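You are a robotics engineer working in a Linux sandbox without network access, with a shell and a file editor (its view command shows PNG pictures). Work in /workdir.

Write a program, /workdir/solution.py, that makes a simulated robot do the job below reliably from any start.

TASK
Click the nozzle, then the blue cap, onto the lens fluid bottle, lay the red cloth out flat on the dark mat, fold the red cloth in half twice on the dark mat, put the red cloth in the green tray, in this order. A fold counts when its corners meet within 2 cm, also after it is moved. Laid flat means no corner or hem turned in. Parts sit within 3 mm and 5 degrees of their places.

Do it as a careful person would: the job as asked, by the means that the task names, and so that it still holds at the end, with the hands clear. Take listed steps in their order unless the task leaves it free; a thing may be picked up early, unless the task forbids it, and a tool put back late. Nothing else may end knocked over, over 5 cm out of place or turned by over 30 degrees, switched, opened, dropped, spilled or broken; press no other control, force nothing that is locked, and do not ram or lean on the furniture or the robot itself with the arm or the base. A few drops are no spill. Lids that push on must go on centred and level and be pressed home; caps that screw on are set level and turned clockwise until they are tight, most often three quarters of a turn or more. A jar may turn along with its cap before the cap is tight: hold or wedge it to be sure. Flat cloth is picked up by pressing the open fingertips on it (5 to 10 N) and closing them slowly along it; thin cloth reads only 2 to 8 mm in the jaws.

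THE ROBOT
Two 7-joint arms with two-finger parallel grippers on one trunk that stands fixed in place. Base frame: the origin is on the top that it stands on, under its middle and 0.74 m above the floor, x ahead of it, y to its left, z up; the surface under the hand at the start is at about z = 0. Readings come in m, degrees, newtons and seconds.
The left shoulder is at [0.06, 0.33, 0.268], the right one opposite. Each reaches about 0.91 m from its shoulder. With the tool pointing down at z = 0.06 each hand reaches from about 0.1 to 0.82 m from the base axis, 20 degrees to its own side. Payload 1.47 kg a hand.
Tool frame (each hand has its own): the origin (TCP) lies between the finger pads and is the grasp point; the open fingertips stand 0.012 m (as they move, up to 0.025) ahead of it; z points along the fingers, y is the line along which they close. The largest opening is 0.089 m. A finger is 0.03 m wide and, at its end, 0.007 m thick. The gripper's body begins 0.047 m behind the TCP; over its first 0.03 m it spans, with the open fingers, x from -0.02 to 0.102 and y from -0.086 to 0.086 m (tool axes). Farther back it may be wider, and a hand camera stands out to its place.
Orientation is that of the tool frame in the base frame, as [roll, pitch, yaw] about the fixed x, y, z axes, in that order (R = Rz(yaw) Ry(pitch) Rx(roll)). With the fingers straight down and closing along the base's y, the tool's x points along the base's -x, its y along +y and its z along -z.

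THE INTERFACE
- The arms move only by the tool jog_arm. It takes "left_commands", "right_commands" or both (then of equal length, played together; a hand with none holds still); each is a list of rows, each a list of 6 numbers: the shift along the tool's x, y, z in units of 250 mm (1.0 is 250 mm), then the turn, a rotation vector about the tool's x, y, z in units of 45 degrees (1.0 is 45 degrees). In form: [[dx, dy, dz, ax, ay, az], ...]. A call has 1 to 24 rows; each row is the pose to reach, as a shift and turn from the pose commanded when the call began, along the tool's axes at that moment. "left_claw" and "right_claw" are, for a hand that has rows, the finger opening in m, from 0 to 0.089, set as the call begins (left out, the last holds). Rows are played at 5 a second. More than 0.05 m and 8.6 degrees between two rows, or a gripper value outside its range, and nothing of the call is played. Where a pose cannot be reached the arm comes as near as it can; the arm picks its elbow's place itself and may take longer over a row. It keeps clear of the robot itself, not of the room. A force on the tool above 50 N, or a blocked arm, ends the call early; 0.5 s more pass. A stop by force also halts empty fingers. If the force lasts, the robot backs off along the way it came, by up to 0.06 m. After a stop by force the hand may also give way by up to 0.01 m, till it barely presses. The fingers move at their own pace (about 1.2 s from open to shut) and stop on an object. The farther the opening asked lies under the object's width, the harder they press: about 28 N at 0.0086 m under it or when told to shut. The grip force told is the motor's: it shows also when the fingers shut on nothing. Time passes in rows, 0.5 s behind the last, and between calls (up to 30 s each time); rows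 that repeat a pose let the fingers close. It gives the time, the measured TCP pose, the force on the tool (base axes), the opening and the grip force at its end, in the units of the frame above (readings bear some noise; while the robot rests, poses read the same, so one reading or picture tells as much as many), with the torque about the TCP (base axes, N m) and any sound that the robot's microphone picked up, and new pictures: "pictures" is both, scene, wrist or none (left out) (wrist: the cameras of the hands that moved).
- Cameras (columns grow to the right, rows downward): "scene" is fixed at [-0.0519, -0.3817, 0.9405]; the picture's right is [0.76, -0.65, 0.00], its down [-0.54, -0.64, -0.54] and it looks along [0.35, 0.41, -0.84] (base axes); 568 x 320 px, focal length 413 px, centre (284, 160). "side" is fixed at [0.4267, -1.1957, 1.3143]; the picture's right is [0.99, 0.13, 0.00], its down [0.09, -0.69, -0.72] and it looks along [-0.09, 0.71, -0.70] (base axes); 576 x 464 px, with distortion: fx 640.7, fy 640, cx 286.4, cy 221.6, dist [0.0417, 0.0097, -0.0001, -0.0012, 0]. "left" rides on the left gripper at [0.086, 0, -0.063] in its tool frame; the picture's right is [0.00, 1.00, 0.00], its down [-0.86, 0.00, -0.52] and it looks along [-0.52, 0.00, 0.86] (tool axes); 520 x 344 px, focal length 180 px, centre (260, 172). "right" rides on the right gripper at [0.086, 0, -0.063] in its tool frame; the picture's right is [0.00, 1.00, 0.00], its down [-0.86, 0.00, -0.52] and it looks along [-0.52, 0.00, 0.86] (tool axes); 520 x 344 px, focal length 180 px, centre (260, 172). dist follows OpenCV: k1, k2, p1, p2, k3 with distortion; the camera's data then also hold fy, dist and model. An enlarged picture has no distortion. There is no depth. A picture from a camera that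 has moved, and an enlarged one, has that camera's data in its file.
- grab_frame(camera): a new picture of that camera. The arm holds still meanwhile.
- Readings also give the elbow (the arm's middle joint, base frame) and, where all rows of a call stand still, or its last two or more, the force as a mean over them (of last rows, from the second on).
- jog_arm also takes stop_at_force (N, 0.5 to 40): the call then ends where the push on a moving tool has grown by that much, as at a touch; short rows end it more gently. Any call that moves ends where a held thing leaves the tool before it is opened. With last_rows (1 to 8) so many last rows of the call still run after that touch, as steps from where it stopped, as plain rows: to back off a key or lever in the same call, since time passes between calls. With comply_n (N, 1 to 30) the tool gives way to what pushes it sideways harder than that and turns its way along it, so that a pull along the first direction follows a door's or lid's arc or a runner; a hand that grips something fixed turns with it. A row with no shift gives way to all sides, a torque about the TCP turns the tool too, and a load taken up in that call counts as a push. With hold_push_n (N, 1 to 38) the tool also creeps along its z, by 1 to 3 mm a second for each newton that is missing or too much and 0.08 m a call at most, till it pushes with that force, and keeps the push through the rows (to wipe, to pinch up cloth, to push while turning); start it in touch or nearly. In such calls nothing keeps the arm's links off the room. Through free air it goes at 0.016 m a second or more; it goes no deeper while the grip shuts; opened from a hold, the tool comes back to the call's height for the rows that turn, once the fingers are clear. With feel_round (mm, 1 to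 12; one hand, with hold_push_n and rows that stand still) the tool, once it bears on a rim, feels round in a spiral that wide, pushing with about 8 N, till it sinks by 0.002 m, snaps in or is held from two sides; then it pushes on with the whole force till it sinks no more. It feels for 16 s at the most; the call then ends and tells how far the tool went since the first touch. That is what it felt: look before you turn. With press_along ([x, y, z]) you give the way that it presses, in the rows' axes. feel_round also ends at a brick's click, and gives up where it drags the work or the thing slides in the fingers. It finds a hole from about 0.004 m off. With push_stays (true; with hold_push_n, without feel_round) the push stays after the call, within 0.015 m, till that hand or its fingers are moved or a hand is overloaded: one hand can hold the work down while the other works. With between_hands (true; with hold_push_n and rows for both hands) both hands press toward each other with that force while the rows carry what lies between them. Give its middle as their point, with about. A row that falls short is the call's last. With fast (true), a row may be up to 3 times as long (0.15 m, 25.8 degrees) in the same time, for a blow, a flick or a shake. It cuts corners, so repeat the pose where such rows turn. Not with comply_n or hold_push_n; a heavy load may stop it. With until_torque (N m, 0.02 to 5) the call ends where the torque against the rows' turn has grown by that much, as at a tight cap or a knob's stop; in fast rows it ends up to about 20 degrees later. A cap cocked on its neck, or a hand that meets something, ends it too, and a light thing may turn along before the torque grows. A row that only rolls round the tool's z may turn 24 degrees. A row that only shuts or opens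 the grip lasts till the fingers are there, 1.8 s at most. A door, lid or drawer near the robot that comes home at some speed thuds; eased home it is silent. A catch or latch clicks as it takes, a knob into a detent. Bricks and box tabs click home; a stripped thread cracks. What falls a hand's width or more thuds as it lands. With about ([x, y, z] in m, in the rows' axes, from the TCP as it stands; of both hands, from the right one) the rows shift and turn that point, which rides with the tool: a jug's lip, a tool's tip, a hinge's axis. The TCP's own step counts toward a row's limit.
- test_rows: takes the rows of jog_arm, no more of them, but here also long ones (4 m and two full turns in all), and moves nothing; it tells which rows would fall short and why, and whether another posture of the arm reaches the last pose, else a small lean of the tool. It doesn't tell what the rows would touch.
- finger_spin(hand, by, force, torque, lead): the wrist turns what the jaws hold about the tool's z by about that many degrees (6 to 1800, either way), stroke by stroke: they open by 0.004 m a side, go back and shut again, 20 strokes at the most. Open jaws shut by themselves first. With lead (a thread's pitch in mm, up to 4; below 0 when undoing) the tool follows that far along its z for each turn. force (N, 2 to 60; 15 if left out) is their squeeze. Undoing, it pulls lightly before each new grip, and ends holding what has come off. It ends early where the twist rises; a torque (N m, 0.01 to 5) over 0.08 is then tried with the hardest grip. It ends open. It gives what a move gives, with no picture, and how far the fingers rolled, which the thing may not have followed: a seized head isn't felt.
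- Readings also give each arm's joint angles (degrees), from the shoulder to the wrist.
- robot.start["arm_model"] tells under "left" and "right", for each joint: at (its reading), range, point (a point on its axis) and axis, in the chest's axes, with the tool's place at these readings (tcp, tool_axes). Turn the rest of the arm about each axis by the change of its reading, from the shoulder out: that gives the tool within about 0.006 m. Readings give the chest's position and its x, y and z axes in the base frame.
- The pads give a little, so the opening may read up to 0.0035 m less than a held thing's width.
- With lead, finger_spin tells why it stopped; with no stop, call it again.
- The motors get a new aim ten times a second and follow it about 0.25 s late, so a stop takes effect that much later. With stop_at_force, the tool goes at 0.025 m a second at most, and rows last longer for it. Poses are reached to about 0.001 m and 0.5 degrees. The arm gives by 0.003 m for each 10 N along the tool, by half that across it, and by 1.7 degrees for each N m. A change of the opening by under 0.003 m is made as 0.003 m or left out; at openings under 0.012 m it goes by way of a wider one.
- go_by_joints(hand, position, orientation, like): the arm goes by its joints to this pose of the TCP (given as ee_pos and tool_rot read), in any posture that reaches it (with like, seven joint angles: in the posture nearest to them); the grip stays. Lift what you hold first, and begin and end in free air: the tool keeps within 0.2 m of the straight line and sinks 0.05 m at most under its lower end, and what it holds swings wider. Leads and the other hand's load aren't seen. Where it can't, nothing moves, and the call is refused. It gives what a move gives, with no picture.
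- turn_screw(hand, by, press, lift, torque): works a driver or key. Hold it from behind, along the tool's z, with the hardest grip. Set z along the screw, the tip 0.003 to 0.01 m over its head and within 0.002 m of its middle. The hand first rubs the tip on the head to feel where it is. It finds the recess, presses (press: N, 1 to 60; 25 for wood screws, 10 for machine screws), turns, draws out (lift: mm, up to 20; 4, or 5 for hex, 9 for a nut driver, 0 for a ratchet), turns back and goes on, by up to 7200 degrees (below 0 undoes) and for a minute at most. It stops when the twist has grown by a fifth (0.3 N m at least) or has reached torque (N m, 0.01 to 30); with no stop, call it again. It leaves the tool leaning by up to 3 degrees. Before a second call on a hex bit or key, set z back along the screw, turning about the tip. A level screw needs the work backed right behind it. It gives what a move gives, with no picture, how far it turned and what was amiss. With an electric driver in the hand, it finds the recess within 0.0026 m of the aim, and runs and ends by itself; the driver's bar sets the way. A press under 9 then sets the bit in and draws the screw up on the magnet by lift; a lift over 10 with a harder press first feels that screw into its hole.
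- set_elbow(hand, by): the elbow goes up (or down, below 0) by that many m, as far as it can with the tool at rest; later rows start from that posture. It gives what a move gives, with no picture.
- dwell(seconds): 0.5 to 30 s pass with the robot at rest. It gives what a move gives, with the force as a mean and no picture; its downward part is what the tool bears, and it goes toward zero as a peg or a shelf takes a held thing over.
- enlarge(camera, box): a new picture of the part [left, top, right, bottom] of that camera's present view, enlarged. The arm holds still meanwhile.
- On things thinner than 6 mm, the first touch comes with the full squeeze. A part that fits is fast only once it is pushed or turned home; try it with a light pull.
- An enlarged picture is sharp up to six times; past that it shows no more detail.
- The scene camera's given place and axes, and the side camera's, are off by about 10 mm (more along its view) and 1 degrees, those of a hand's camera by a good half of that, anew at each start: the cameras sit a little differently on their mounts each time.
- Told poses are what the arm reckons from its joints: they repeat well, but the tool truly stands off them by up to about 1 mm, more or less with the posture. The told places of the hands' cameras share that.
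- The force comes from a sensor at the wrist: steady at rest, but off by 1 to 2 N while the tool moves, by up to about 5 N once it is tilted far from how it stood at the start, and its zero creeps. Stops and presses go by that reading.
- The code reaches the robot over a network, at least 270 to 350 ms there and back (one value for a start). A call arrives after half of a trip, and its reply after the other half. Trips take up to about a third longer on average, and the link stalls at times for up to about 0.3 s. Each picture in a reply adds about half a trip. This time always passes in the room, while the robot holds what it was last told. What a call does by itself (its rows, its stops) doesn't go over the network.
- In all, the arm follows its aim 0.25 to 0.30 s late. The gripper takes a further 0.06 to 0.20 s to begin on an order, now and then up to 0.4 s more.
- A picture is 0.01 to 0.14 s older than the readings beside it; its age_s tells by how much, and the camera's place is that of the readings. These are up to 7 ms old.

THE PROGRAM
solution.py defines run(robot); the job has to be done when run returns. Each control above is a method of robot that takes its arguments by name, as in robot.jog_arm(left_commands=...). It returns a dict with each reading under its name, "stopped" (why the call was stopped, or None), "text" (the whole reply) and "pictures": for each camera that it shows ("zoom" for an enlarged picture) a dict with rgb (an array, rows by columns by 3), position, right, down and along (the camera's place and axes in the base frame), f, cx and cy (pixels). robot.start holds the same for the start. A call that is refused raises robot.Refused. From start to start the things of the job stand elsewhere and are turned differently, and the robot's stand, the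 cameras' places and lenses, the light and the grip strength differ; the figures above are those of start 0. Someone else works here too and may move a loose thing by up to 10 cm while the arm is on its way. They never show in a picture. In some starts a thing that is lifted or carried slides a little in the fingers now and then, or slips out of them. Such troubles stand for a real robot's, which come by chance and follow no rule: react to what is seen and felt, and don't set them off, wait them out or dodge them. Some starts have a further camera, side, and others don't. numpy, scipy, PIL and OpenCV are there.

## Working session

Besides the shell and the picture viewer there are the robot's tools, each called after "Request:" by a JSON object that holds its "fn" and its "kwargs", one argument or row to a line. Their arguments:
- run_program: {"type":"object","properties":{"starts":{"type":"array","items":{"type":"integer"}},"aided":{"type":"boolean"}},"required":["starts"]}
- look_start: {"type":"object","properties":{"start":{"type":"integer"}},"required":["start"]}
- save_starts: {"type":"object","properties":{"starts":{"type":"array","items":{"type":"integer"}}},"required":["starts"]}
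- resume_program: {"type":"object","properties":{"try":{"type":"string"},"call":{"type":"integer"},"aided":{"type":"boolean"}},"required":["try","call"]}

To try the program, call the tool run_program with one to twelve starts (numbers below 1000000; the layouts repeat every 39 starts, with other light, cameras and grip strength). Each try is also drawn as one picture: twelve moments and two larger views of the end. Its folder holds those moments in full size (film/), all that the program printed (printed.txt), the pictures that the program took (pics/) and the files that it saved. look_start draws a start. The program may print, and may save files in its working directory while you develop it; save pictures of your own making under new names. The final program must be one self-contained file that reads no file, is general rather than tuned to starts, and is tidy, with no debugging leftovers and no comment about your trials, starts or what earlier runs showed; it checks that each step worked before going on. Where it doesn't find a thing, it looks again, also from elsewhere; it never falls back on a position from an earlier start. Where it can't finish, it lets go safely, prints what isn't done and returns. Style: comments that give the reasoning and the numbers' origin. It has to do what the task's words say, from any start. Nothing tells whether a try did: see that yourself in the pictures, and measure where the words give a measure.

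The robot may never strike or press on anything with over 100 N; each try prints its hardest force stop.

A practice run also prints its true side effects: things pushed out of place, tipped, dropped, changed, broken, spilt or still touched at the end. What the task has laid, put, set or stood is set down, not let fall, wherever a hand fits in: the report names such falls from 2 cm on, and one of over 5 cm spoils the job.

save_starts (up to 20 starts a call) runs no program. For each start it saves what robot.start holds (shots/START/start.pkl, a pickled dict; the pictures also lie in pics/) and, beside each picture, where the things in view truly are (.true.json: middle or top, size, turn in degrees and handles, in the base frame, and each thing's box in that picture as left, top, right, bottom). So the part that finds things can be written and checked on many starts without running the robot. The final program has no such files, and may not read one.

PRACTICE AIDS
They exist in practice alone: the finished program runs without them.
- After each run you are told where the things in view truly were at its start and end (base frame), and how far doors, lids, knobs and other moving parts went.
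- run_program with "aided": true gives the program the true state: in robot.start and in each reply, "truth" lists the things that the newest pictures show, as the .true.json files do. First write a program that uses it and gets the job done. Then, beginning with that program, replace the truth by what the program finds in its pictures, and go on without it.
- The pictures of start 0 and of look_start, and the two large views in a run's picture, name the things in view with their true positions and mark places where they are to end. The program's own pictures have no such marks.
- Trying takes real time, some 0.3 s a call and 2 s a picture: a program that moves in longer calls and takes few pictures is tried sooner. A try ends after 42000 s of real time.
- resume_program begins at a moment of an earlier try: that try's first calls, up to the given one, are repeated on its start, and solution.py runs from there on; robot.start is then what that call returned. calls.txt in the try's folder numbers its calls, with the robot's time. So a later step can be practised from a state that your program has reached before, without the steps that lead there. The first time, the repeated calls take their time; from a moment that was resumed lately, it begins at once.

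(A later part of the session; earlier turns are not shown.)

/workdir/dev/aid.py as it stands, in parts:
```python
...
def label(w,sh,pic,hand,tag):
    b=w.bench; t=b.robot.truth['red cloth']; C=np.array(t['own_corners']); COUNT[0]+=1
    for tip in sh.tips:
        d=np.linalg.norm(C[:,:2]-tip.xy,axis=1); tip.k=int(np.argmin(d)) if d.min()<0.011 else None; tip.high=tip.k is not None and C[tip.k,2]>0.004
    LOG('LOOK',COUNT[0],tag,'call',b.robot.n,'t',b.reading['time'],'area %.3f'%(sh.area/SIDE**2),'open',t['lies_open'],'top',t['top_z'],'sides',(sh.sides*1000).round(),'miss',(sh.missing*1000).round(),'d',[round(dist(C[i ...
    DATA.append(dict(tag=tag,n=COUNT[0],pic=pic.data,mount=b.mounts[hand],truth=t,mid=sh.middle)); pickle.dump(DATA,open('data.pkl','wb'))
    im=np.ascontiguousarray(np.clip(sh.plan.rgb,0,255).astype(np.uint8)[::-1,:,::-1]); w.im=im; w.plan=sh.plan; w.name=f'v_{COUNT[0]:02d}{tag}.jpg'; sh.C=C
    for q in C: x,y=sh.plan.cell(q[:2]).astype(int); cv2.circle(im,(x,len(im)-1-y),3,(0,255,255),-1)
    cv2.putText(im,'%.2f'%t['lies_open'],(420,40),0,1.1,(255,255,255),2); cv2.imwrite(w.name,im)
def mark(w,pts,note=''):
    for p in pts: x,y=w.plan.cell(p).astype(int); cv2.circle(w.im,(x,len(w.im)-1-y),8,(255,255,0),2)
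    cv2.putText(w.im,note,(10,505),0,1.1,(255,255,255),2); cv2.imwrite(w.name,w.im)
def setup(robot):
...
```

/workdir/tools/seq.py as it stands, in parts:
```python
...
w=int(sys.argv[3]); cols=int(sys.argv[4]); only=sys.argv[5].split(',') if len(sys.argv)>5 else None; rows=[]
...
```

Request:
{"fn": "run_program", "kwargs": {
  "starts": [0,4,6,7,9,10,11,12,13,14,15,16],
  "aided": true
}}

```text
start 0: the program ran to its end; ended at 617 s after 271 calls; force stops 0; side effects: none; picture: runs/033_start0/film.png
truly, at the start (base frame, m): lens fluid bottle middle [0.31, -0.103, 0.037], turned -63.0 degrees; white dropper nozzle middle [0.166, -0.038, 0.014], turned 156.0 degrees; blue dropper cap middle [0.131, -0.139, 0.01], turned -75.0 degrees; red cloth middle [0.303, -0.249, 0.016], its own corners [[0.217, -0.185, 0.01], [0.269, -0.231, 0.001], [0.283, -0.377, 0.001], [0.428, -0.242, 0.001]], 31% lying open; dark mat top [0.405, 0.23, 0.0], turned 90.0 degrees; cloth tray top [0.554, -0.075, 0.004], turned -73.0 degrees; green tray middle [0.554, -0.075, 0.011], turned -73.0 degrees; pegged wooden platter middle [0.305, -0.57, 0.019], turned -90.0 degrees
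truly, at the end (base frame, m): lens fluid bottle middle [0.31, -0.103, 0.037], turned -63.0 degrees; white dropper nozzle middle [0.166, -0.038, 0.014], turned 156.0 degrees; blue dropper cap middle [0.131, -0.139, 0.01], turned -75.0 degrees; red cloth middle [0.402, 0.244, 0.002], its own corners [[0.54, 0.396, 0.01], [0.254, 0.38, 0.008], [0.26, 0.096, 0.004], [0.554, 0.105, 0.005]], 95% lying open; dark mat top [0.405, 0.23, 0.0], turned 90.0 degrees; cloth tray top [0.554, -0.075, 0.004], turned -73.0 degrees; green tray middle [0.554, -0.075, 0.011], turned -73.0 degrees; pegged wooden platter middle [0.305, -0.57, 0.019], turned -90.0 degrees; nylon glide ring middle [0.12, -0.495, 0.006], turned 90.0 degrees
flat14 BUG

start 4: the program ran to its end; ended at 255 s after 121 calls; force stops 0; side effects: none; picture: runs/033_start4/film.png
truly, at the start (base frame, m): lens fluid bottle middle [0.334, -0.086, 0.037], turned -135.0 degrees; white dropper nozzle middle [0.213, -0.155, 0.014], turned 49.0 degrees; blue dropper cap middle [0.15, -0.017, 0.01], turned 162.0 degrees; red cloth middle [0.255, -0.299, 0.017], its own corners [[0.171, -0.231, 0.006], [0.192, -0.301, 0.001], [0.268, -0.43, 0.001], [0.379, -0.32, 0.003]], 28% lying open; dark mat top [0.405, 0.18, 0.0], turned 90.0 degrees; cloth tray top [0.546, -0.214, 0.004], turned -85.0 degrees; green tray middle [0.546, -0.214, 0.011], turned -85.0 degrees; pegged wooden platter middle [0.305, -0.62, 0.019], turned -90.0 degrees; nylon glide ring middle [0.12, -0.545, 0.006], turned 90.0 degrees
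truly, at the end (base frame, m): lens fluid bottle middle [0.334, -0.086, 0.037], turned -135.0 degrees; white dropper nozzle middle [0.213, -0.155, 0.014], turned 49.0 degrees; blue dropper cap middle [0.15, -0.017, 0.01], turned 162.0 degrees; red cloth middle [0.382, 0.129, 0.001], its own corners [[0.524, -0.022, 0.001], [0.536, 0.265, 0.001], [0.246, 0.282, 0.001], [0.235, -0.013, 0.001]], 98% lying open; dark mat top [0.405, 0.18, 0.0], turned 90.0 degrees; cloth tray top [0.546, -0.214, 0.004], turned -85.0 degrees; green tray middle [0.546, -0.214, 0.011], turned -85.0 degrees
flat7 BUG

start 6: the program ran to its end; ended at 257 s after 121 calls; force stops 0; side effects: none; picture: runs/033_start6/film.png
truly, at the start (base frame, m): lens fluid bottle middle [0.087, -0.083, 0.037], turned -135.0 degrees; white dropper nozzle middle [0.427, -0.238, 0.014], turned -159.0 degrees; blue dropper cap middle [0.332, -0.188, 0.01], turned -167.0 degrees; red cloth middle [0.278, -0.404, 0.015], its own corners [[0.204, -0.356, 0.004], [0.234, -0.415, 0.001], [0.267, -0.542, 0.002], [0.395, -0.456, 0.001]], 29% lying open; dark mat top [0.405, 0.08, 0.0], turned 90.0 degrees; cloth tray top [0.594, -0.203, 0.004], turned -88.0 degrees; green tray middle [0.594, -0.203, 0.011], turned -88.0 degrees
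truly, at the end (base frame, m): lens fluid bottle middle [0.087, -0.083, 0.037], turned -135.0 degrees; white dropper nozzle middle [0.427, -0.238, 0.014], turned -159.0 degrees; blue dropper cap middle [0.332, -0.188, 0.01], turned -167.0 degrees; red cloth middle [0.41, 0.093, 0.001], its own corners [[0.555, 0.241, 0.001], [0.263, 0.24, 0.001], [0.263, -0.058, 0.001], [0.558, -0.055, 0.001]], 100% lying open; dark mat top [0.405, 0.08, 0.0], turned 90.0 degrees; cloth tray top [0.594, -0.203, 0.004], turned -88.0 degrees; green tray middle [0.594, -0.203, 0.011], turned -88.0 degrees
flat7 BUG

start 7: the program ran to its end; ended at 311 s after 142 calls; force stops 0; side effects: none; picture: runs/033_start7/film.png
truly, at the start (base frame, m): lens fluid bottle middle [0.282, -0.086, 0.037], turned -90.0 degrees; white dropper nozzle middle [0.219, -0.109, 0.014], turned 65.0 degrees; blue dropper cap middle [0.157, -0.174, 0.01], turned -83.0 degrees; red cloth middle [0.253, -0.299, 0.016], its own corners [[0.167, -0.235, 0.01], [0.219, -0.281, 0.001], [0.233, -0.427, 0.001], [0.378, -0.292, 0.001]], 31% lying open; dark mat top [0.355, 0.18, 0.0], turned 90.0 degrees; cloth tray top [0.527, -0.219, 0.004], turned -115.0 degrees; pegged wooden platter middle [0.255, -0.62, 0.019], turned -90.0 degrees; green tray middle [0.527, -0.219, 0.011], turned -115.0 degrees
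truly, at the end (base frame, m): lens fluid bottle middle [0.282, -0.086, 0.037], turned -90.0 degrees; white dropper nozzle middle [0.219, -0.109, 0.014], turned 65.0 degrees; blue dropper cap middle [0.157, -0.174, 0.01], turned -83.0 degrees; red cloth middle [0.416, 0.118, 0.001], its own corners [[0.567, 0.258, 0.005], [0.282, 0.271, 0.003], [0.261, -0.018, 0.001], [0.555, -0.029, 0.001]], 96% lying open; dark mat top [0.355, 0.18, 0.0], turned 90.0 degrees; cloth tray top [0.527, -0.219, 0.004], turned -115.0 degrees; green tray middle [0.527, -0.219, 0.011], turned -115.0 degrees
flat9 BUG

start 9: the program ran to its end; ended at 1133 s after 529 calls; force stops 0; side effects: none; picture: runs/033_start9/film.png
truly, at the start (base frame, m): lens fluid bottle middle [0.299, -0.079, 0.037], turned 71.0 degrees; white dropper nozzle middle [0.197, -0.188, 0.014], turned -138.0 degrees; blue dropper cap middle [0.156, -0.074, 0.01], turned 0.0 degrees; red cloth middle [0.264, -0.3, 0.014], its own corners [[0.196, -0.225, 0.005], [0.151, -0.284, 0.02], [0.261, -0.441, 0.001], [0.383, -0.36, 0.001]], 32% lying open; dark mat top [0.405, 0.18, 0.0], turned 90.0 degrees; cloth tray top [0.584, -0.097, 0.004], turned -70.0 degrees; green tray middle [0.584, -0.097, 0.011], turned -70.0 degrees; pegged wooden platter middle [0.305, -0.62, 0.019], turned -90.0 degrees; window handle middle [0.779, -0.544, 0.537], turned to 0.0 degrees (shut 0.0, open 90.0)
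truly, at the end (base frame, m): lens fluid bottle middle [0.299, -0.079, 0.037], turned 71.0 degrees; white dropper nozzle middle [0.197, -0.188, 0.014], turned -138.0 degrees; blue dropper cap middle [0.156, -0.074, 0.01], turned 0.0 degrees; red cloth middle [0.408, 0.221, 0.002], its own corners [[0.526, 0.087, 0.001], [0.547, 0.362, 0.014], [0.258, 0.36, 0.003], [0.274, 0.068, 0.001]], 93% lying open; dark mat top [0.405, 0.18, 0.0], turned 90.0 degrees; cloth tray top [0.584, -0.097, 0.004], turned -70.0 degrees; folded green t-shirt middle [0.305, 0.551, 0.03], turned -89.0 degrees; folded orange t-shirt middle [0.311, 0.556, 0.01], turned -91.0 degrees; green tray middle [0.584, -0.097, 0.011], turned -70.0 degrees; small yellow t-shirt middle [0.589, 0.57, 0.035], its own corners (two of the hem, then the upper outer ends) [[0.491, 0.548, 0.002], [0.581, 0.534, 0.001], [0.66, 0.499, 0.001], [0.554, 0.668, 0.001]], the middle of its top edge [0.686, 0.609, 0.008], 23% lying open
truly, parts that move: window handle turns from 0 (shut) to 90 (open) degrees: 0 at the start, 0 to 0 on the way, 0 at the end
EXC EXC

start 10: the program ran to its end; ended at 249 s after 114 calls; force stops 0; side effects: none; picture: runs/033_start10/film.png
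truly, at the start (base frame, m): lens fluid bottle middle [0.244, -0.098, 0.037], turned -67.0 degrees; white dropper nozzle middle [0.056, -0.167, 0.014], turned -65.0 degrees; blue dropper cap middle [0.172, -0.03, 0.01], turned 47.0 degrees; red cloth middle [0.238, -0.243, 0.017], its own corners [[0.153, -0.178, 0.005], [0.189, -0.248, 0.001], [0.229, -0.37, 0.001], [0.372, -0.255, 0.001]], 31% lying open; dark mat top [0.355, 0.23, 0.0], turned 90.0 degrees; cloth tray top [0.526, -0.136, 0.004], turned -94.0 degrees; pegged wooden platter middle [0.255, -0.57, 0.019], turned -90.0 degrees; iron carousel foot middle [0.265, -0.825, 0.042], turned -90.0 degrees; red spindle knob middle [0.07, -0.665, 0.01], turned 90.0 degrees; grey lens cup middle [0.07, -0.755, 0.011], turned 90.0 degrees; brass collar middle [0.07, -0.585, 0.004], turned 90.0 degrees; green tray middle [0.526, -0.136, 0.011], turned -94.0 degrees; nylon glide ring middle [0.07, -0.495, 0.006], turned 90.0 degrees; yellow-taped lens middle [0.265, -0.99, 0.024], turned -70.0 degrees; blue-taped lens middle [0.165, -0.99, 0.029], turned -80.0 degrees
truly, at the end (base frame, m): lens fluid bottle middle [0.244, -0.098, 0.037], turned -67.0 degrees; white dropper nozzle middle [0.056, -0.167, 0.014], turned -65.0 degrees; blue dropper cap middle [0.172, -0.03, 0.01], turned 47.0 degrees; red cloth middle [0.416, 0.171, 0.001], its own corners [[0.278, 0.319, 0.001], [0.265, 0.031, 0.001], [0.554, 0.019, 0.001], [0.565, 0.315, 0.002]], 98% lying open; dark mat top [0.355, 0.23, 0.0], turned 90.0 degrees; cloth tray top [0.526, -0.136, 0.004], turned -94.0 degrees; green tray middle [0.526, -0.136, 0.011], turned -94.0 degrees; pegged wooden platter middle [0.255, -0.57, 0.019], turned -90.0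 degrees
flat6 BUG

start 11: the program ran to its end; ended at 1193 s after 559 calls; force stops 0; side effects: none; picture: runs/033_start11/film.png
truly, at the start (base frame, m): lens fluid bottle middle [0.405, -0.056, 0.037], turned -34.0 degrees; white dropper nozzle middle [0.264, -0.058, 0.014], turned -104.0 degrees; blue dropper cap middle [0.316, -0.09, 0.01], turned 132.0 degrees; red cloth middle [0.303, -0.249, 0.016], its own corners [[0.217, -0.185, 0.01], [0.269, -0.231, 0.001], [0.283, -0.377, 0.001], [0.428, -0.242, 0.001]], 31% lying open; dark mat top [0.405, 0.23, 0.0], turned 90.0 degrees; cloth tray top [0.576, -0.104, 0.004], turned -89.0 degrees; green tray middle [0.576, -0.104, 0.011], turned -89.0 degrees; pegged wooden platter middle [0.305, -0.57, 0.019], turned -90.0 degrees
truly, at the end (base frame, m): lens fluid bottle middle [0.405, -0.056, 0.037], turned -34.0 degrees; white dropper nozzle middle [0.264, -0.058, 0.014], turned -104.0 degrees; blue dropper cap middle [0.316, -0.09, 0.01], turned 132.0 degrees; red cloth middle [0.424, 0.201, 0.003], its own corners [[0.283, 0.349, 0.009], [0.325, 0.098, 0.001], [0.568, 0.068, 0.015], [0.563, 0.34, 0.001]], 89% lying open; dark mat top [0.405, 0.23, 0.0], turned 90.0 degrees; cloth tray top [0.576, -0.104, 0.004], turned -89.0 degrees; folded green t-shirt middle [0.305, 0.601, 0.03], turned -89.0 degrees; folded orange t-shirt middle [0.311, 0.607, 0.01], turned -91.0 degrees; green tray middle [0.576, -0.104, 0.011], turned -89.0 degrees; small yellow t-shirt middle [0.588, 0.62, 0.035], its own corners (two of the hem, then the upper outer ends) [[0.491, 0.599, 0.002], [0.581, 0.585, 0.001], [0.66, 0.55, 0.001], [0.554, 0.718, 0.001]], the middle of its top edge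 [0.686, 0.659, 0.008], 23% lying open
EXC EXC

start 12: the program ran to its end; ended at 921 s after 453 calls; force stops 0; side effects: none; picture: runs/033_start12/film.png
truly, at the start (base frame, m): lens fluid bottle middle [0.277, -0.048, 0.037], turned 26.0 degrees; white dropper nozzle middle [0.088, -0.145, 0.014], turned -46.0 degrees; blue dropper cap middle [0.262, -0.133, 0.01], turned 2.0 degrees; red cloth middle [0.252, -0.249, 0.016], its own corners [[0.167, -0.185, 0.011], [0.219, -0.231, 0.001], [0.233, -0.377, 0.001], [0.367, -0.237, 0.001]], 30% lying open; dark mat top [0.355, 0.23, 0.0], turned 90.0 degrees; cloth tray top [0.472, -0.157, 0.004], turned -85.0 degrees; green tray middle [0.472, -0.157, 0.011], turned -85.0 degrees
truly, at the end (base frame, m): lens fluid bottle middle [0.277, -0.048, 0.037], turned 26.0 degrees; white dropper nozzle middle [0.088, -0.145, 0.014], turned -46.0 degrees; blue dropper cap middle [0.262, -0.133, 0.01], turned 2.0 degrees; red cloth middle [0.338, 0.177, 0.002], its own corners [[0.194, 0.325, 0.001], [0.483, 0.316, 0.006], [0.476, 0.024, 0.003], [0.186, 0.043, 0.005]], 95% lying open; dark mat top [0.355, 0.23, 0.0], turned 90.0 degrees; cloth tray top [0.472, -0.157, 0.004], turned -85.0 degrees; green tray middle [0.472, -0.157, 0.011], turned -85.0 degrees; pegged wooden platter middle [0.255, -0.57, 0.019], turned -90.0 degrees
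EXC flat11 BUG

start 13: the program ran to its end; ended at 328 s after 156 calls; force stops 0; side effects: none; picture: runs/033_start13/film.png
truly, at the start (base frame, m): lens fluid bottle middle [0.074, -0.145, 0.037], turned -53.0 degrees; white dropper nozzle middle [0.221, -0.095, 0.014], turned -164.0 degrees; blue dropper cap middle [0.138, -0.162, 0.01], turned 97.0 degrees; red cloth middle [0.253, -0.249, 0.016], its own corners [[0.167, -0.185, 0.01], [0.219, -0.231, 0.001], [0.233, -0.377, 0.001], [0.378, -0.242, 0.001]], 31% lying open; dark mat top [0.355, 0.23, 0.0], turned 90.0 degrees; cloth tray top [0.546, -0.085, 0.004], turned -80.0 degrees; green tray middle [0.546, -0.085, 0.011], turned -80.0 degrees
truly, at the end (base frame, m): lens fluid bottle middle [0.074, -0.145, 0.037], turned -53.0 degrees; white dropper nozzle middle [0.221, -0.095, 0.014], turned -164.0 degrees; blue dropper cap middle [0.138, -0.162, 0.01], turned 97.0 degrees; red cloth middle [0.413, 0.224, 0.002], its own corners [[0.553, 0.378, 0.001], [0.262, 0.36, 0.004], [0.274, 0.074, 0.001], [0.563, 0.082, 0.001]], 98% lying open; dark mat top [0.355, 0.23, 0.0], turned 90.0 degrees; cloth tray top [0.546, -0.085, 0.004], turned -80.0 degrees; green tray middle [0.546, -0.085, 0.011], turned -80.0 degrees; pegged wooden platter middle [0.255, -0.57, 0.019], turned -90.0 degrees
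flat9 BUG

start 14: the program ran to its end; ended at 815 s after 369 calls; force stops 0; side effects: none; picture: runs/033_start14/film.png
truly, at the start (base frame, m): lens fluid bottle middle [0.359, -0.193, 0.037], turned 107.0 degrees; white dropper nozzle middle [0.349, -0.125, 0.014], turned 120.0 degrees; blue dropper cap middle [0.094, -0.091, 0.01], turned 68.0 degrees; red cloth middle [0.303, -0.299, 0.016], its own corners [[0.217, -0.235, 0.01], [0.269, -0.281, 0.001], [0.283, -0.427, 0.001], [0.428, -0.292, 0.001]], 31% lying open; dark mat top [0.405, 0.18, 0.0], turned 90.0 degrees; cloth tray top [0.564, -0.127, 0.004], turned -91.0 degrees; green tray middle [0.564, -0.127, 0.011], turned -91.0 degrees
truly, at the end (base frame, m): lens fluid bottle middle [0.359, -0.193, 0.037], turned 107.0 degrees; white dropper nozzle middle [0.349, -0.125, 0.014], turned 120.0 degrees; blue dropper cap middle [0.094, -0.091, 0.01], turned 68.0 degrees; red cloth middle [0.411, 0.184, 0.002], its own corners [[0.559, 0.326, 0.001], [0.549, 0.037, 0.002], [0.26, 0.044, 0.006], [0.271, 0.333, 0.004]], 95% lying open; dark mat top [0.405, 0.18, 0.0], turned 90.0 degrees; cloth tray top [0.564, -0.127, 0.004], turned -91.0 degrees; green tray middle [0.564, -0.127, 0.011], turned -91.0 degrees
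EXC flat3 BUG

start 15: the program ran to its end; ended at 599 s after 285 calls; force stops 0; side effects: none; picture: runs/033_start15/film.png
truly, at the start (base frame, m): lens fluid bottle middle [0.134, -0.22, 0.037], turned 87.0 degrees; white dropper nozzle middle [0.225, -0.201, 0.014], turned -90.0 degrees; blue dropper cap middle [0.09, -0.108, 0.01], turned 108.0 degrees; red cloth middle [0.253, -0.349, 0.016], its own corners [[0.167, -0.285, 0.01], [0.219, -0.331, 0.001], [0.233, -0.477, 0.001], [0.378, -0.342, 0.001]], 31% lying open; dark mat top [0.355, 0.13, 0.0], turned 90.0 degrees; cloth tray top [0.478, -0.17, 0.004], turned -106.0 degrees; green tray middle [0.478, -0.17, 0.011], turned -106.0 degrees; pegged wooden platter middle [0.255, -0.67, 0.019], turned -90.0 degrees
truly, at the end (base frame, m): lens fluid bottle middle [0.134, -0.22, 0.037], turned 87.0 degrees; white dropper nozzle middle [0.225, -0.201, 0.014], turned -90.0 degrees; blue dropper cap middle [0.09, -0.108, 0.01], turned 108.0 degrees; red cloth middle [0.37, 0.128, 0.002], its own corners [[0.238, 0.285, 0.001], [0.222, -0.003, 0.017], [0.505, -0.029, 0.001], [0.516, 0.262, 0.02]], 97% lying open; dark mat top [0.355, 0.13, 0.0], turned 90.0 degrees; cloth tray top [0.478, -0.17, 0.004], turned -106.0 degrees; green tray middle [0.478, -0.17, 0.011], turned -106.0 degrees
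EXC flat1 BUG

start 16: the program ran to its end; ended at 912 s after 416 calls; force stops 0; side effects: none; picture: runs/033_start16/film.png
truly, at the start (base frame, m): lens fluid bottle middle [0.319, -0.033, 0.037], turned 82.0 degrees; white dropper nozzle middle [0.147, 0.013, 0.014], turned 63.0 degrees; blue dropper cap middle [0.145, -0.074, 0.01], turned -27.0 degrees; red cloth middle [0.266, -0.246, 0.015], its own corners [[0.185, -0.185, 0.005], [0.142, -0.219, 0.001], [0.256, -0.378, 0.001], [0.39, -0.297, 0.002]], 33% lying open; dark mat top [0.405, 0.23, 0.0], turned 90.0 degrees; cloth tray top [0.571, -0.143, 0.004], turned -63.0 degrees; green tray middle [0.571, -0.143, 0.011], turned -63.0 degrees; pegged wooden platter middle [0.305, -0.57, 0.019], turned -90.0 degrees
truly, at the end (base frame, m): lens fluid bottle middle [0.319, -0.033, 0.037], turned 82.0 degrees; white dropper nozzle middle [0.147, 0.013, 0.014], turned 63.0 degrees; blue dropper cap middle [0.145, -0.074, 0.01], turned -27.0 degrees; red cloth middle [0.411, 0.193, 0.001], its own corners [[0.553, 0.042, 0.001], [0.56, 0.332, 0.001], [0.267, 0.338, 0.001], [0.269, 0.052, 0.001]], 98% lying open; dark mat top [0.405, 0.23, 0.0], turned 90.0 degrees; cloth tray top [0.571, -0.143, 0.004], turned -63.0 degrees; green tray middle [0.571, -0.143, 0.011], turned -63.0 degrees; pegged wooden platter middle [0.305, -0.57, 0.019], turned -90.0 degrees; nylon glide ring middle [0.12, -0.495, 0.006], turned 90.0 degrees
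EXC flat7 BUG
```

```bash
cd /workdir; grep -A12 'EXC Trace' runs/033_start4/log.txt | head -30; for s in 0 4 6 7 9 10 11 12 13 14 15 16; do echo "== $s" $(grep 'PICK deep' runs/033_start$s/log.txt); grep -E '^(LOOK|PAIR|SWEEP|EXC|STAGE)' runs/033_start$s/log.txt | awk '/^LOOK/{printf " | %.2f", $11} /^PAIR/{printf " p%s%s%s", substr($2,1,1),substr($3,1,1), ($8=="True"?"o":"")} /^SWEEP/{printf ($3<0?" x":" sw")} /^EXC/{printf " EXC"} /^STAGE/{printf " FLAT"}'; echo; done
```

```text
EXC Traceback (most recent call last):
  File "solution.py", line 1369, in run
    closed=fo.fold_once(sh)
  File "solution.py", line 1174, in fold_once
    mark(self, [p.xy for p in poses.values()], "fold1")  #DEV
    ~~~~^^^^^^^^^^^^^^^^^^^^^^^^^^^^^^^^^^^^^^^^^^^^^^^
  File "solution.py", line 1338, in mark
    for p in pts: x,y=w.plan.cell(p).astype(int); cv2.circle(w.im,(x,len(w.im)-1-y),8,(255,255,0),2)
                      ^^^^^^
AttributeError: 'Folder' object has no attribute 'plan'

== 0 PICK deep 0.032
 | 0.31 | 0.22 | 0.37 p31 | 0.40 p01 | 0.33 pN3 | 0.34 pNN | 0.46 p0N | 0.47 p0N | 0.77 pN3 | 0.75 pN0 | 0.79 p03 | 0.93 sw | 0.95 sw | 0.95 FLAT EXC
== 4 PICK deep 0.045
 | 0.28 | 0.36 pNN | 0.45 p32 | 0.94 sw | 0.97 sw | 0.98 sw | 0.98 FLAT EXC
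== 6 PICK deep 0.032
 | 0.29 | 0.44 pN1 | 0.57 p03 | 0.96 sw | 0.98 sw | 1.00 sw | 1.00 FLAT EXC
== 7 PICK deep 0.045
 | 0.31 | 0.37 p03 | 0.89 x sw | 0.93 sw | 0.93 sw | 0.94 x x sw | 0.95 x sw | 0.96 sw | 0.96 FLAT EXC
== 9 PICK deep 0.045
 | 0.32 | 0.22 | 0.20 | 0.19 | 0.22 | 0.46 p3N | 0.56 p3N | 0.66 p1N | 0.72 pN3 | 0.51 pN3 | 0.81 x x x sw | 0.85 x x sw | 0.89 sw | 0.90 sw | 0.89 x sw | 0.88 x sw EXC | 0.89 sw | 0.90 x sw | 0.90 x sw | 0.91 x x sw | 0.91 x x sw | 0.92 sw | 0.91 p32 | 0.93 x x sw | 0.94 sw | 0.93 x x sw | 0.94 sw | 0.94 sw | 0.94 p21o | 0.92 sw | 0.93 sw | 0.92 sw EXC
== 10 PICK deep 0.045
 | 0.31 | 0.51 p1N | 0.73 p21 | 0.81 p23 | 0.97 sw | 0.98 FLAT EXC
== 11 PICK deep 0.045
 | 0.31 | 0.35 | 0.38 pNN | 0.46 p2N | 0.46 p2N | 0.46 p3N | 0.41 p32 | 0.43 pN3 | 0.39 p32 | 0.78 p32 | 0.90 sw | 0.92 sw | 0.92 sw | 0.92 sw | 0.95 x sw | 0.95 p03o EXC | 0.92 sw | 0.96 sw | 0.96 x x sw | 0.96 x x p03o | 0.93 sw | 0.96 sw | 0.95 x x sw | 0.95 x x p32o | 0.79 x sw | 0.79 x sw | 0.82 x x x x x sw | 0.80 pNN | 0.81 x x x x x x sw | 0.80 x x x x x x pNNo | 0.65 p3N | 0.91 x sw EXC
== 12 PICK deep 0.045
 | 0.30 | 0.36 pN3 | 0.59 p2N | 0.69 pNN | 0.76 p0N | 0.76 p2N | 0.77 p03 | 0.76 pNN | 0.79 x x x x sw | 0.80 x x x x x x x x sw | 0.80 x x x x x x x x sw | 0.80 x sw | 0.81 sw x sw | 0.84 sw | 0.84 p32 | 0.82 x sw EXC | 0.84 x sw | 0.85 x sw | 0.85 x x x sw | 0.85 x sw | 0.85 x sw | 0.86 x sw | 0.86 p30o | 0.84 x x sw | 0.94 sw | 0.94 sw | 0.95 FLAT EXC
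== 13 PICK deep 0.045
 | 0.31 | 0.30 p02 | 0.47 p1N | 0.86 x x x x x sw sw | 0.86 x x x x x sw | 0.86 p03 | 0.96 sw | 0.96 x sw | 0.98 FLAT EXC
== 14 PICK deep 0.032
 | 0.31 | 0.31 pN0 | 0.41 pN0 | 0.42 pN0 | 0.42 pN0 | 0.67 p03 | 0.69 p03 | 0.68 p03 | 0.83 p03 | 0.84 p32 | 0.90 p32 | 0.85 p30 | 0.92 p23 | 0.32 pN2 | 0.64 pNN | 0.75 p01 EXC | 0.91 sw | 0.94 sw sw | 0.95 FLAT EXC
== 15 PICK deep 0.032
 | 0.31 | 0.35 | 0.28 | 0.30 pN0 | 0.63 pN0 | 0.75 pN0 | 0.78 pN2 | 0.80 pN0 | 0.84 p10 | 0.87 sw | 0.89 sw | 0.89 x sw | 0.96 sw | 0.95 sw | 0.95 sw | 0.96 sw EXC | 0.97 FLAT EXC
== 16 PICK deep 0.045
 | 0.33 | 0.40 pN1 | 0.35 p21 | 0.37 p21 | 0.37 p21 | 0.38 p21 | 0.38 p21 | 0.39 p21 | 0.39 p21 | 0.39 p21 | 0.39 p21 | 0.38 p21 | 0.55 p03 | 0.55 p30 | 0.39 p31 | 0.48 p01 EXC | 0.88 sw | 0.91 x x sw | 0.91 x sw | 0.93 x p23o | 0.82 x x x x x x sw | 0.82 x x x x x x p10 | 0.98 FLAT EXC
```

```bash
cd /workdir && python3 - <<'E'
s=open('dev/aid.py').read()
s=s.replace("w.im=im; w.plan=sh.plan; w.name=","w=V; w.im=im; w.plan=sh.plan; w.name=").replace("def mark(w,pts,note=''):\n","def mark(w,pts,note=''):\n    w=V\n")
open('dev/aid.py','w').write(s)
E
cat tools/seq.py; python3 tools/seq.py 033 'v_*' 200 8 16,0
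```

```text
import sys,glob,cv2,os,numpy as np
# seq.py run pattern width cols [starts]: wrapped rows per start
w=int(sys.argv[3]); cols=int(sys.argv[4]); only=sys.argv[5].split(',') if len(sys.argv)>5 else None; rows=[]
for d in sorted(glob.glob(f'/workdir/runs/{sys.argv[1]}*'),key=lambda d:(len(d),d)):
    s=d.split('start')[-1]
    if only and s not in only: continue
    r=[]
    for f in sorted(sum((glob.glob(d+'/'+p) for p in sys.argv[2].split(',')),[]),key=lambda f:(os.path.basename(f)[2:4],os.path.getmtime(f)))[:int(os.environ.get('N',99))]:
        im=cv2.imread(f); im=cv2.resize(im,(w,w*im.shape[0]//im.shape[1]),interpolation=cv2.INTER_AREA)
        cv2.putText(im,s+' '+os.path.basename(f)[2:-4],(4,14),0,0.42,(0,255,255),1); r.append(im)
    for i in range(0,len(r),cols):
        q=r[i:i+cols]; h=max(x.shape[0] for x in q); rows.append(np.hstack([np.pad(x,((0,h-x.shape[0]),(0,0),(0,0))) for x in q]))
W=max(r.shape[1] for r in rows)
cv2.imwrite('/workdir/views/s.png',np.vstack([np.pad(r,((0,0),(0,W-r.shape[1]),(0,0))) for r in rows]))
```

View /workdir/views/s.png

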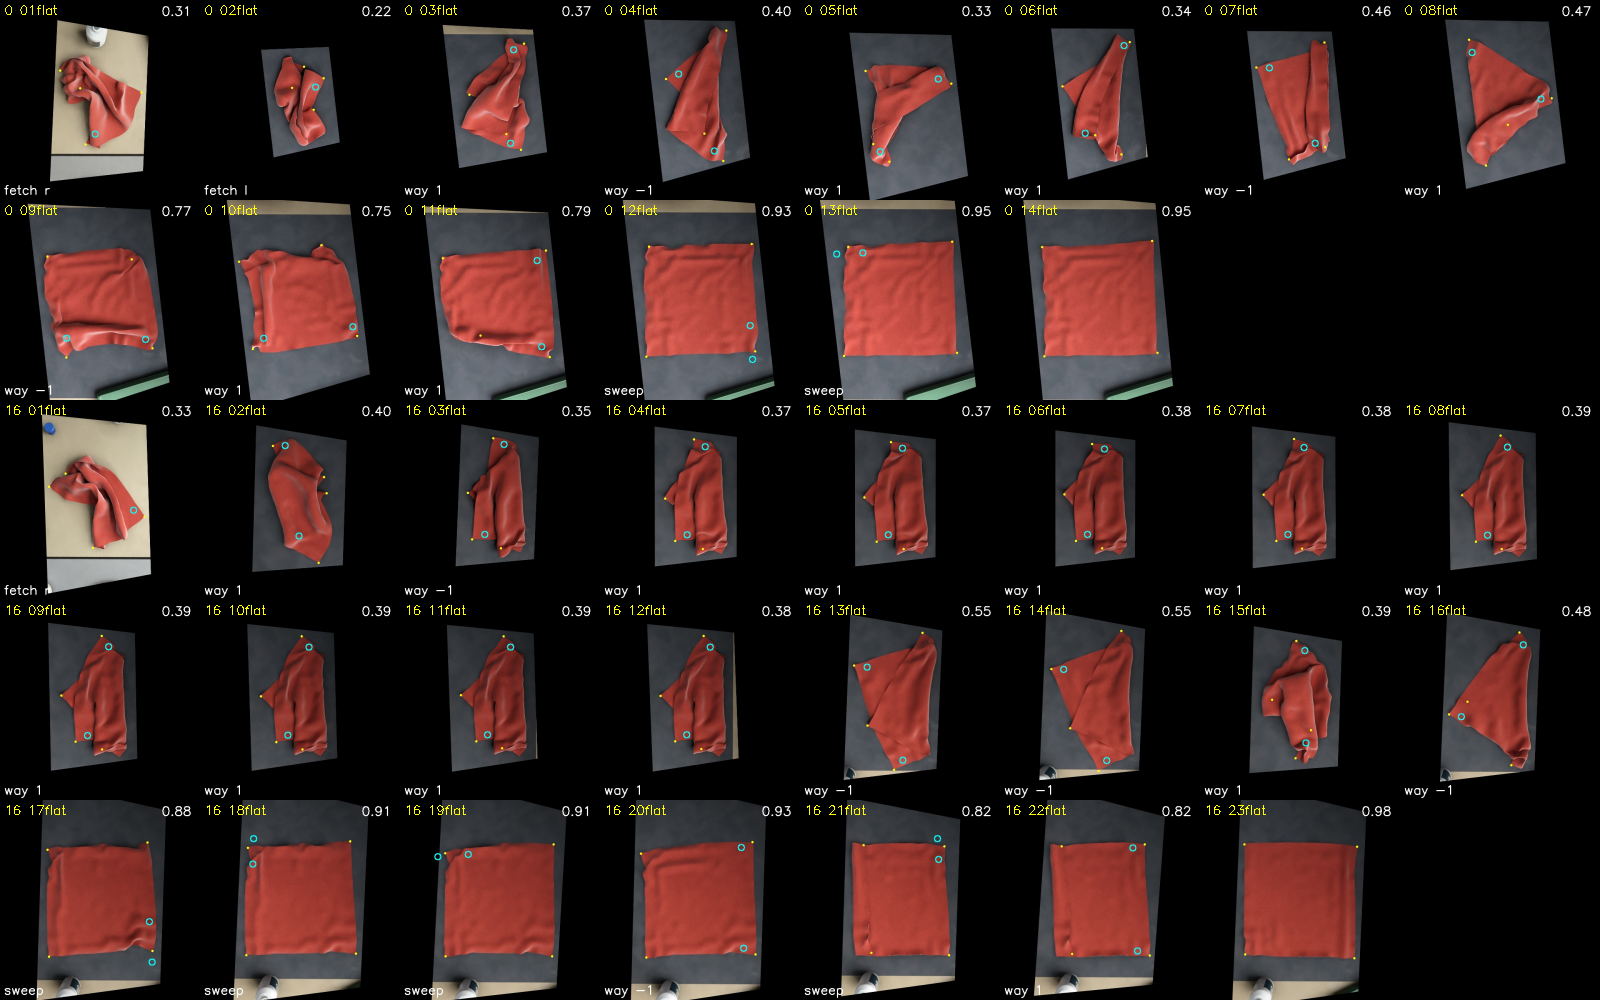

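```bash
cd /workdir && awk '/^LOOK 4 /,/^LOOK 5 /' runs/033_start16/log.txt | cut -c1-330; echo; grep -h PINCH runs/033_start*/log.txt | grep -oE "'(left|right)', [0-9.]+" | awk -F', ' '{w=$2; k=(w<0.001?"empty":(w<0.0028?"single":(w<0.006?"multi":"jam"))); c[k]++} END{for(k in c) print k,c[k]}'; for s in 0 4 6 7 9 10 11 12 13 14 15 16; do echo $s $(grep PINCH runs/033_start$s/log.txt | grep -oE "'(left|right)', [0-9.]+" | awk -F', ' '{printf "%s%.0f ", substr($1,2,1), $2*10000}'); done;  for s in 0 4 6 7 9 10 11 12 13 14 15 16; do echo $s $(grep TAUT runs/033_start$s/log.txt | awk '{printf "%s%s ", $2, (NF<4?"!":"")}'); done
```

```text
LOOK 4 flat call 75 t 167.3 area 0.380 open 0.37 top 0.032 sides [153. 301. 153. 301.] miss [25. 80. 48. 14.] d [173, 269, 75, 165, 115, 286] [(None, 96), (None, 157), (None, 139), (1, 87), (None, 176), (0, 94), (2, 91), (None, 67)]
PAIR 2 1 0.27 worth 3.97 over False
  #76 go_by_joints t171.0 real476 {'hand': 'left'} | l n0 [0.5106, 0.3412, 0.1995] F[0.1, 0.3, 0.1] w0.0887 g0.0 J[1, -2, -2, 124, 0, 58, 78] 
  #77 go_by_joints t174.4 real478 {'hand': 'right'} | r n0 [0.4522, 0.0533, 0.1998] F[0.0, 0.0, 0.2] w0.0887 g0.1 J[49, 16, -5, 101, 1, 63, 131] 
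  #78 jog_arm t176.4 real481 {'left_claw': 0.045, 'right_claw': 0.045} | l n5 [0.5049, 0.3123, 0.0499] F[0.0, 0.2, -0.2] w0.045 g0.0 J[3, 13, 0, 134, 0, 33, 81] | r n5 [0.4569, 0.0823, 0.0498] F[0.0, 0.0, 0.1] w0.0453 g0.1 J[49, 32, -4, 103, 3, 44, 132] 
  #79 jog_arm t178.6 real486 {'stop_at_force': 3} | l n9 [0.505, 0.3121, 0.0263] F[0.0, 0.1, 1.9] w0.045 g0.2 J[3, 17, 0, 134, 1, 29, 80] stopped in row 7 (left hand): the force on the tool changed by as much as was asked; the commanded pose now lies on the row's line, as far along as the tool got
  #80 jog_arm t181.0 real494 {'stop_at_force': 3} | r n10 [0.4571, 0.0828, 0.0261] F[0.2, 0.1, 1.3] w0.0453 g0.6 J[49, 35, -4, 103, 3, 42, 131] stopped in row 7 (right hand): the force on the tool changed by as much as was asked; the commanded pose now lies on the row's line, as far along as the tool got
  #81 jog_arm t183.2 real506 {'hold_push_n': 6, 'left_claw': 0.0055, 'right_claw': 0.0055} | l n2 [0.506, 0.3121, 0.0277] F[-0.6, -0.2, 5.5] w0.0077 g5.1 J[3, 16, 0, 134, 1, 29, 80] | r n2 [0.4584, 0.0834, 0.0273] F[1.1, 0.1, 6.0] w0.0065 g0.3 J[49, 35, -4, 103, 3, 41, 131] 
  #82 jog_arm t189.1 real538 {'left_claw': 0.0, 'right_claw': 0.0} | l n1 [0.506, 0.3121, 0.0277] F[-0.5, -0.1, 5.6] w0.0077 g5.2 J[3, 16, 0, 134, 1, 29, 80] | r n1 [0.4587, 0.0831, 0.0265] F[1.1, -0.6, 5.8] w0.0 g22.8 J[50, 35, -4, 103, 3, 41, 132] 
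  #83 jog_arm t190.4 real545 {} | l n2 [0.505, 0.3124, 0.0445] F[0.2, 0.3, -0.4] w0.0 g13.9 J[3, 14, -1, 134, 1, 32, 80] | r n2 [0.4572, 0.0817, 0.0431] F[0.0, 0.4, 0.0] w0.0 g22.6 J[49, 33, -4, 103, 3, 44, 131] stopped in row 2 (left hand): the held thing left the tool; the commanded pose is now the measured one
PINCH [('left', 0.0, 13.9), ('right', 0.0, 22.6)]
  #84 jog_arm t191.5 real548 {} | l n1 [0.5054, 0.3124, 0.0291] F[-0.2, 0.4, 0.5] w0.0 g17.2 J[3, 16, -1, 134, 1, 30, 80] | r n1 [0.4576, 0.0822, 0.0292] F[0.0, -0.2, 0.1] w0.0 g23.4 J[49, 35, -4, 103, 4, 42, 131] 
  #85 jog_arm t192.9 real554 {'hold_push_n': 5} | l n2 [0.5058, 0.3121, 0.0273] F[-0.8, 0.2, 4.7] w0.0 g17.9 J[3, 17, 0, 134, 1, 30, 80] | r n2 [0.458, 0.0823, 0.0268] F[-0.6, -0.4, 3.2] w0.0 g22.2 J[49, 35, -4, 103, 4, 42, 131] 
  #86 jog_arm t195.4 real564 {'hold_push_n': 5, 'left_claw': 0.055, 'right_claw': 0.055} | l n3 [0.5066, 0.3123, 0.0242] F[-0.2, 0.4, 3.6] w0.0549 g1.0 J[3, 17, 0, 134, 1, 29, 80] | r n3 [0.458, 0.0825, 0.0242] F[-0.7, -0.4, 3.2] w0.0549 g0.0 J[49, 35, -4, 104, 3, 41, 131] 
  #87 jog_arm t196.9 real569 {} | l n3 [0.5044, 0.3126, 0.0615] F[-0.1, 0.1, -0.2] w0.0542 g0.1 J[3, 12, -1, 133, 1, 35, 80] | r n3 [0.4574, 0.0817, 0.0621] F[0.0, -0.1, -0.1] w0.0549 g0.0 J[50, 31, -4, 103, 3, 46, 131] 
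  #88 jog_arm t198.8 real570 {'left_claw': 0.089, 'right_claw': 0.089} | l n4 [0.5103, 0.3417, 0.2007] F[-0.1, 0.2, -0.2] w0.0887 g0.2 J[1, -2, -3, 124, 0, 58, 77] | r n4 [0.4516, 0.0525, 0.2009] F[-0.2, -0.1, 0.0] w0.0887 g0.0 J[49, 16, -5, 101, 2, 63, 131] 
  #89 go_by_joints t202.2 real573 {'hand': 'right'} | r n0 [0.33, -0.2697, 0.3002] F[0.2, 0.1, 0.6] w0.0887 g0.0 J[12, -40, 0, 140, 0, 81, 12] 
  #90 go_by_joints t204.2 real575 {'hand': 'left'} | l n0 [0.4237, 0.1726, 0.3367] F[0.2, 0.1, -0.4] w0.0887 g0.0 J[28, -27, 0, 129, -8, 65, 30] 
LOOK 5 flat call 92 t 204.2 area 0.383 open 0.37 top 0.03 sides [157. 297. 157. 297.] miss [28. 78. 51. 15.] d [161, 262, 73, 170, 121, 280] [(None, 58), (None, 97), (None, 133), (None, 137), (1, 87), (0, 90), (2, 89), (None, 68)]

multi 20
single 145
jam 5
empty 26
0 r14 l32 l32 r22 l22 r22 l22 r32 l25 r32 l22 r36 l14 r22 l25 r22 l104 r22 l43 r14
4 r21 l32 r21 l21 r21
6 r20 l24 r24 l20 r20
7 r31 l21 r21
9 r27 l73 l27 l25 l20 l20 r27 l20 r20 l20 r20 l20 r20 l20 r53 l20 r20 l20 r0
10 r19 l19 r19 l19 r19 l19 r19
11 r0 r19 l19 r26 l19 r29 l19 r16 l19 r29 l26 r26 l19 r19 l19 r19 l19 r19 l19 r0 l19 r0 l19 r19 l0 r26 l29 r26 l19 r19
12 r29 l29 r21 l21 r16 l21 r16 l16 r16 l21 r21 l21 r21 l21 r21 l29 r21 l21 r21
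13 r36 l20 r28 l20 r112 l24 r20
14 r19 l24 r32 l24 r0 l24 r0 l24 r19 l0 r0 l19 r0 l19 r19 l19 r35 l19 r19 l19 r19 l24 r19 l13 r19 l19 r24 l24 r24 l19 r19
15 r9 r15 l0 l12 r95 l20 r20 l20 r24 l20 r104 l20 r0 l20 r20
16 r19 l15 r25 l0 r0 l0 r0 l0 r0 l19 r9 l25 r9 l25 r0 l25 r0 l25 r0 l25 r9 l25 r12 l0 r19 l12 r19 l19 r40 l25 r19 l19 r19 l19 r19
0 0.317 0.244 0.299 0.259 0.276 0.222 0.207 0.240 0.218
4 0.296 0.268
6 0.261 0.269
7 0.259
9 0.225 0.252 0.219 0.299 0.245 0.284
10 0.267 0.232 0.270
11 0.261 0.199 0.236 0.312 0.190 0.279 0.237 0.206 0.282 0.273 0.276
12 0.265 0.225 0.183 0.204 0.219 0.203 0.204 0.214 0.263
13 0.288 0.256 0.270
14 0.233 0.204 0.272 0.246 0.269 0.278 0.241 0.258! 0.240 0.260 0.267
15 0.279 0.252 0.281 0.232 0.245
16 0.269 0.260 0.275! 0.287 0.262 0.264 0.276
```

```bash
cd /workdir && python3 tools/seq.py 033 'v_*' 200 8 9,14
```

```text
(no output)
```

View /workdir/views/s.png

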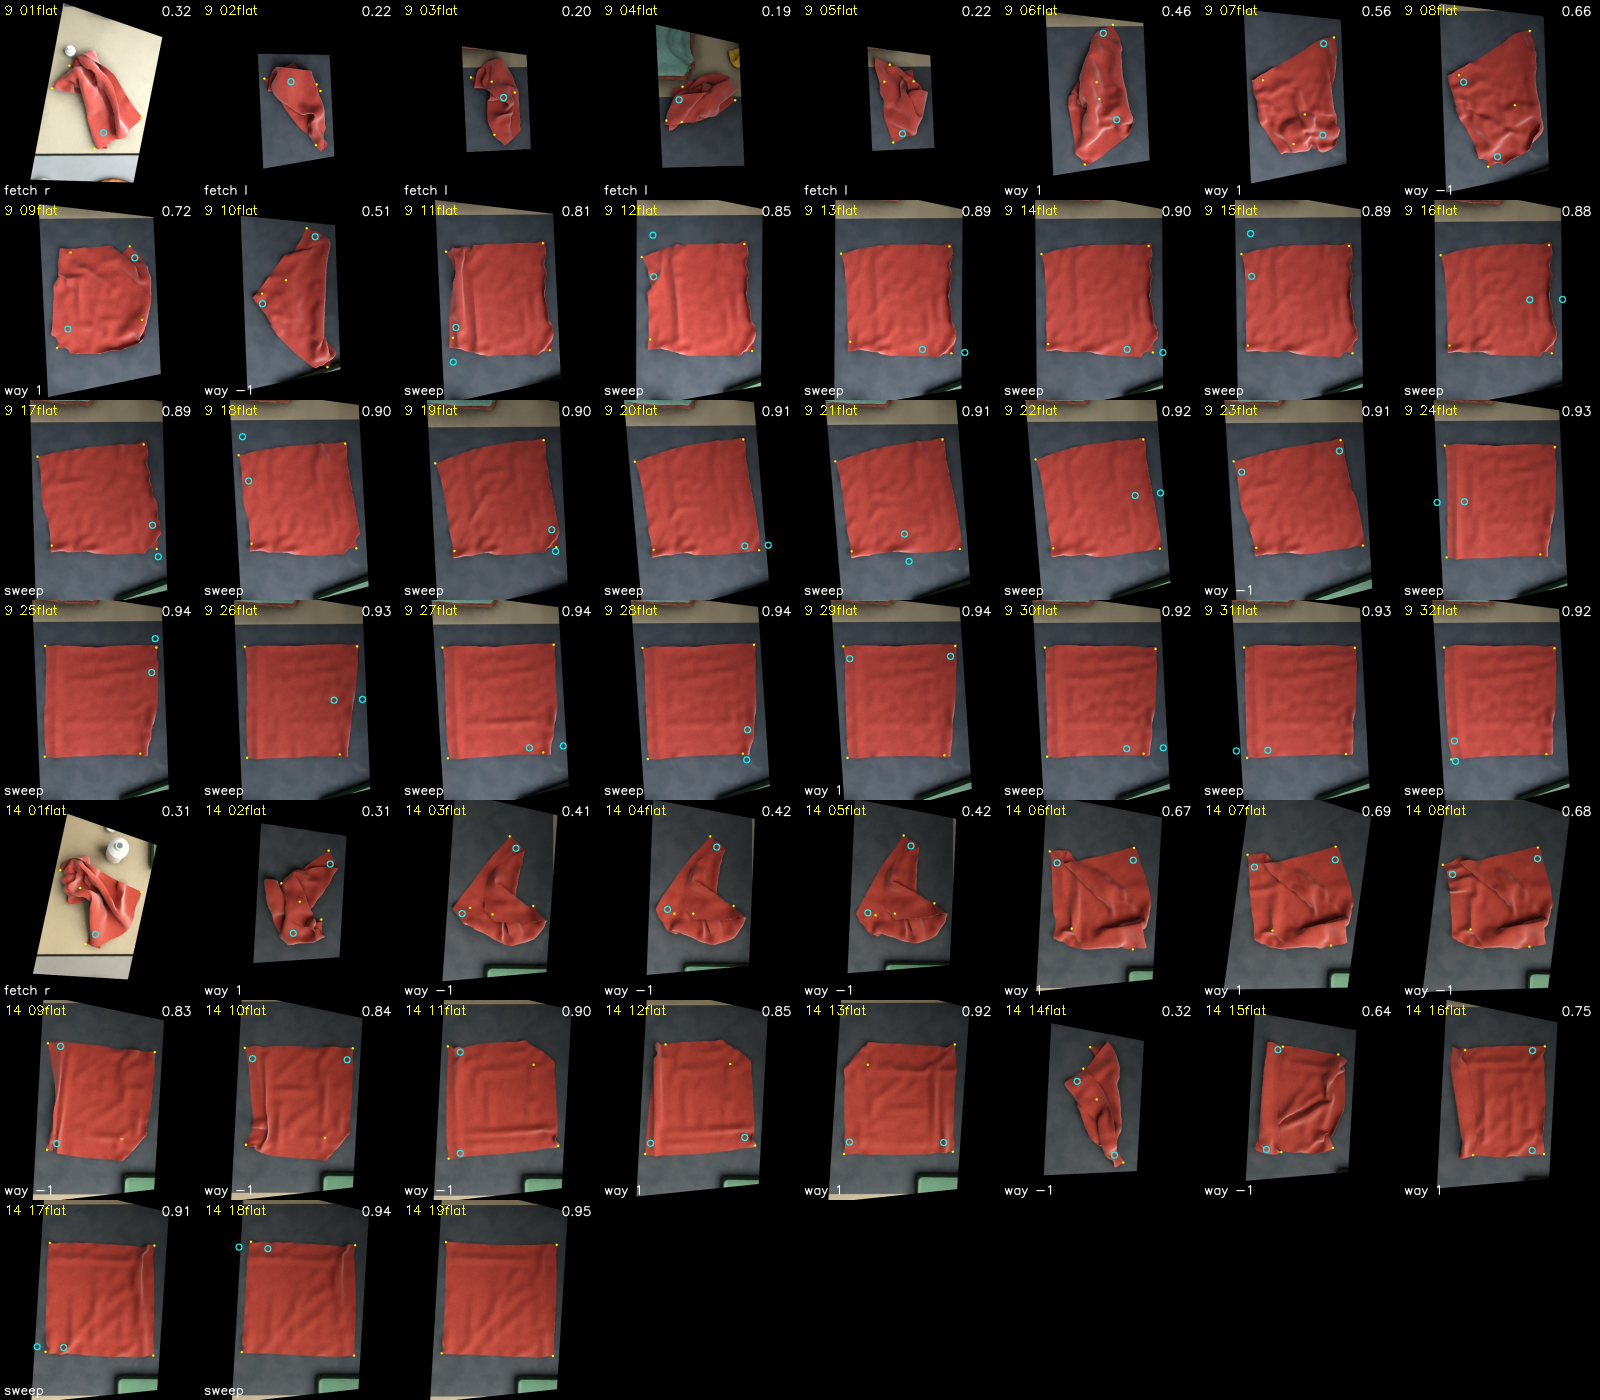

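```bash
cd /workdir && python3 tools/seq.py 033 'v_*' 200 8 11,12
```

```text
(no output)
```

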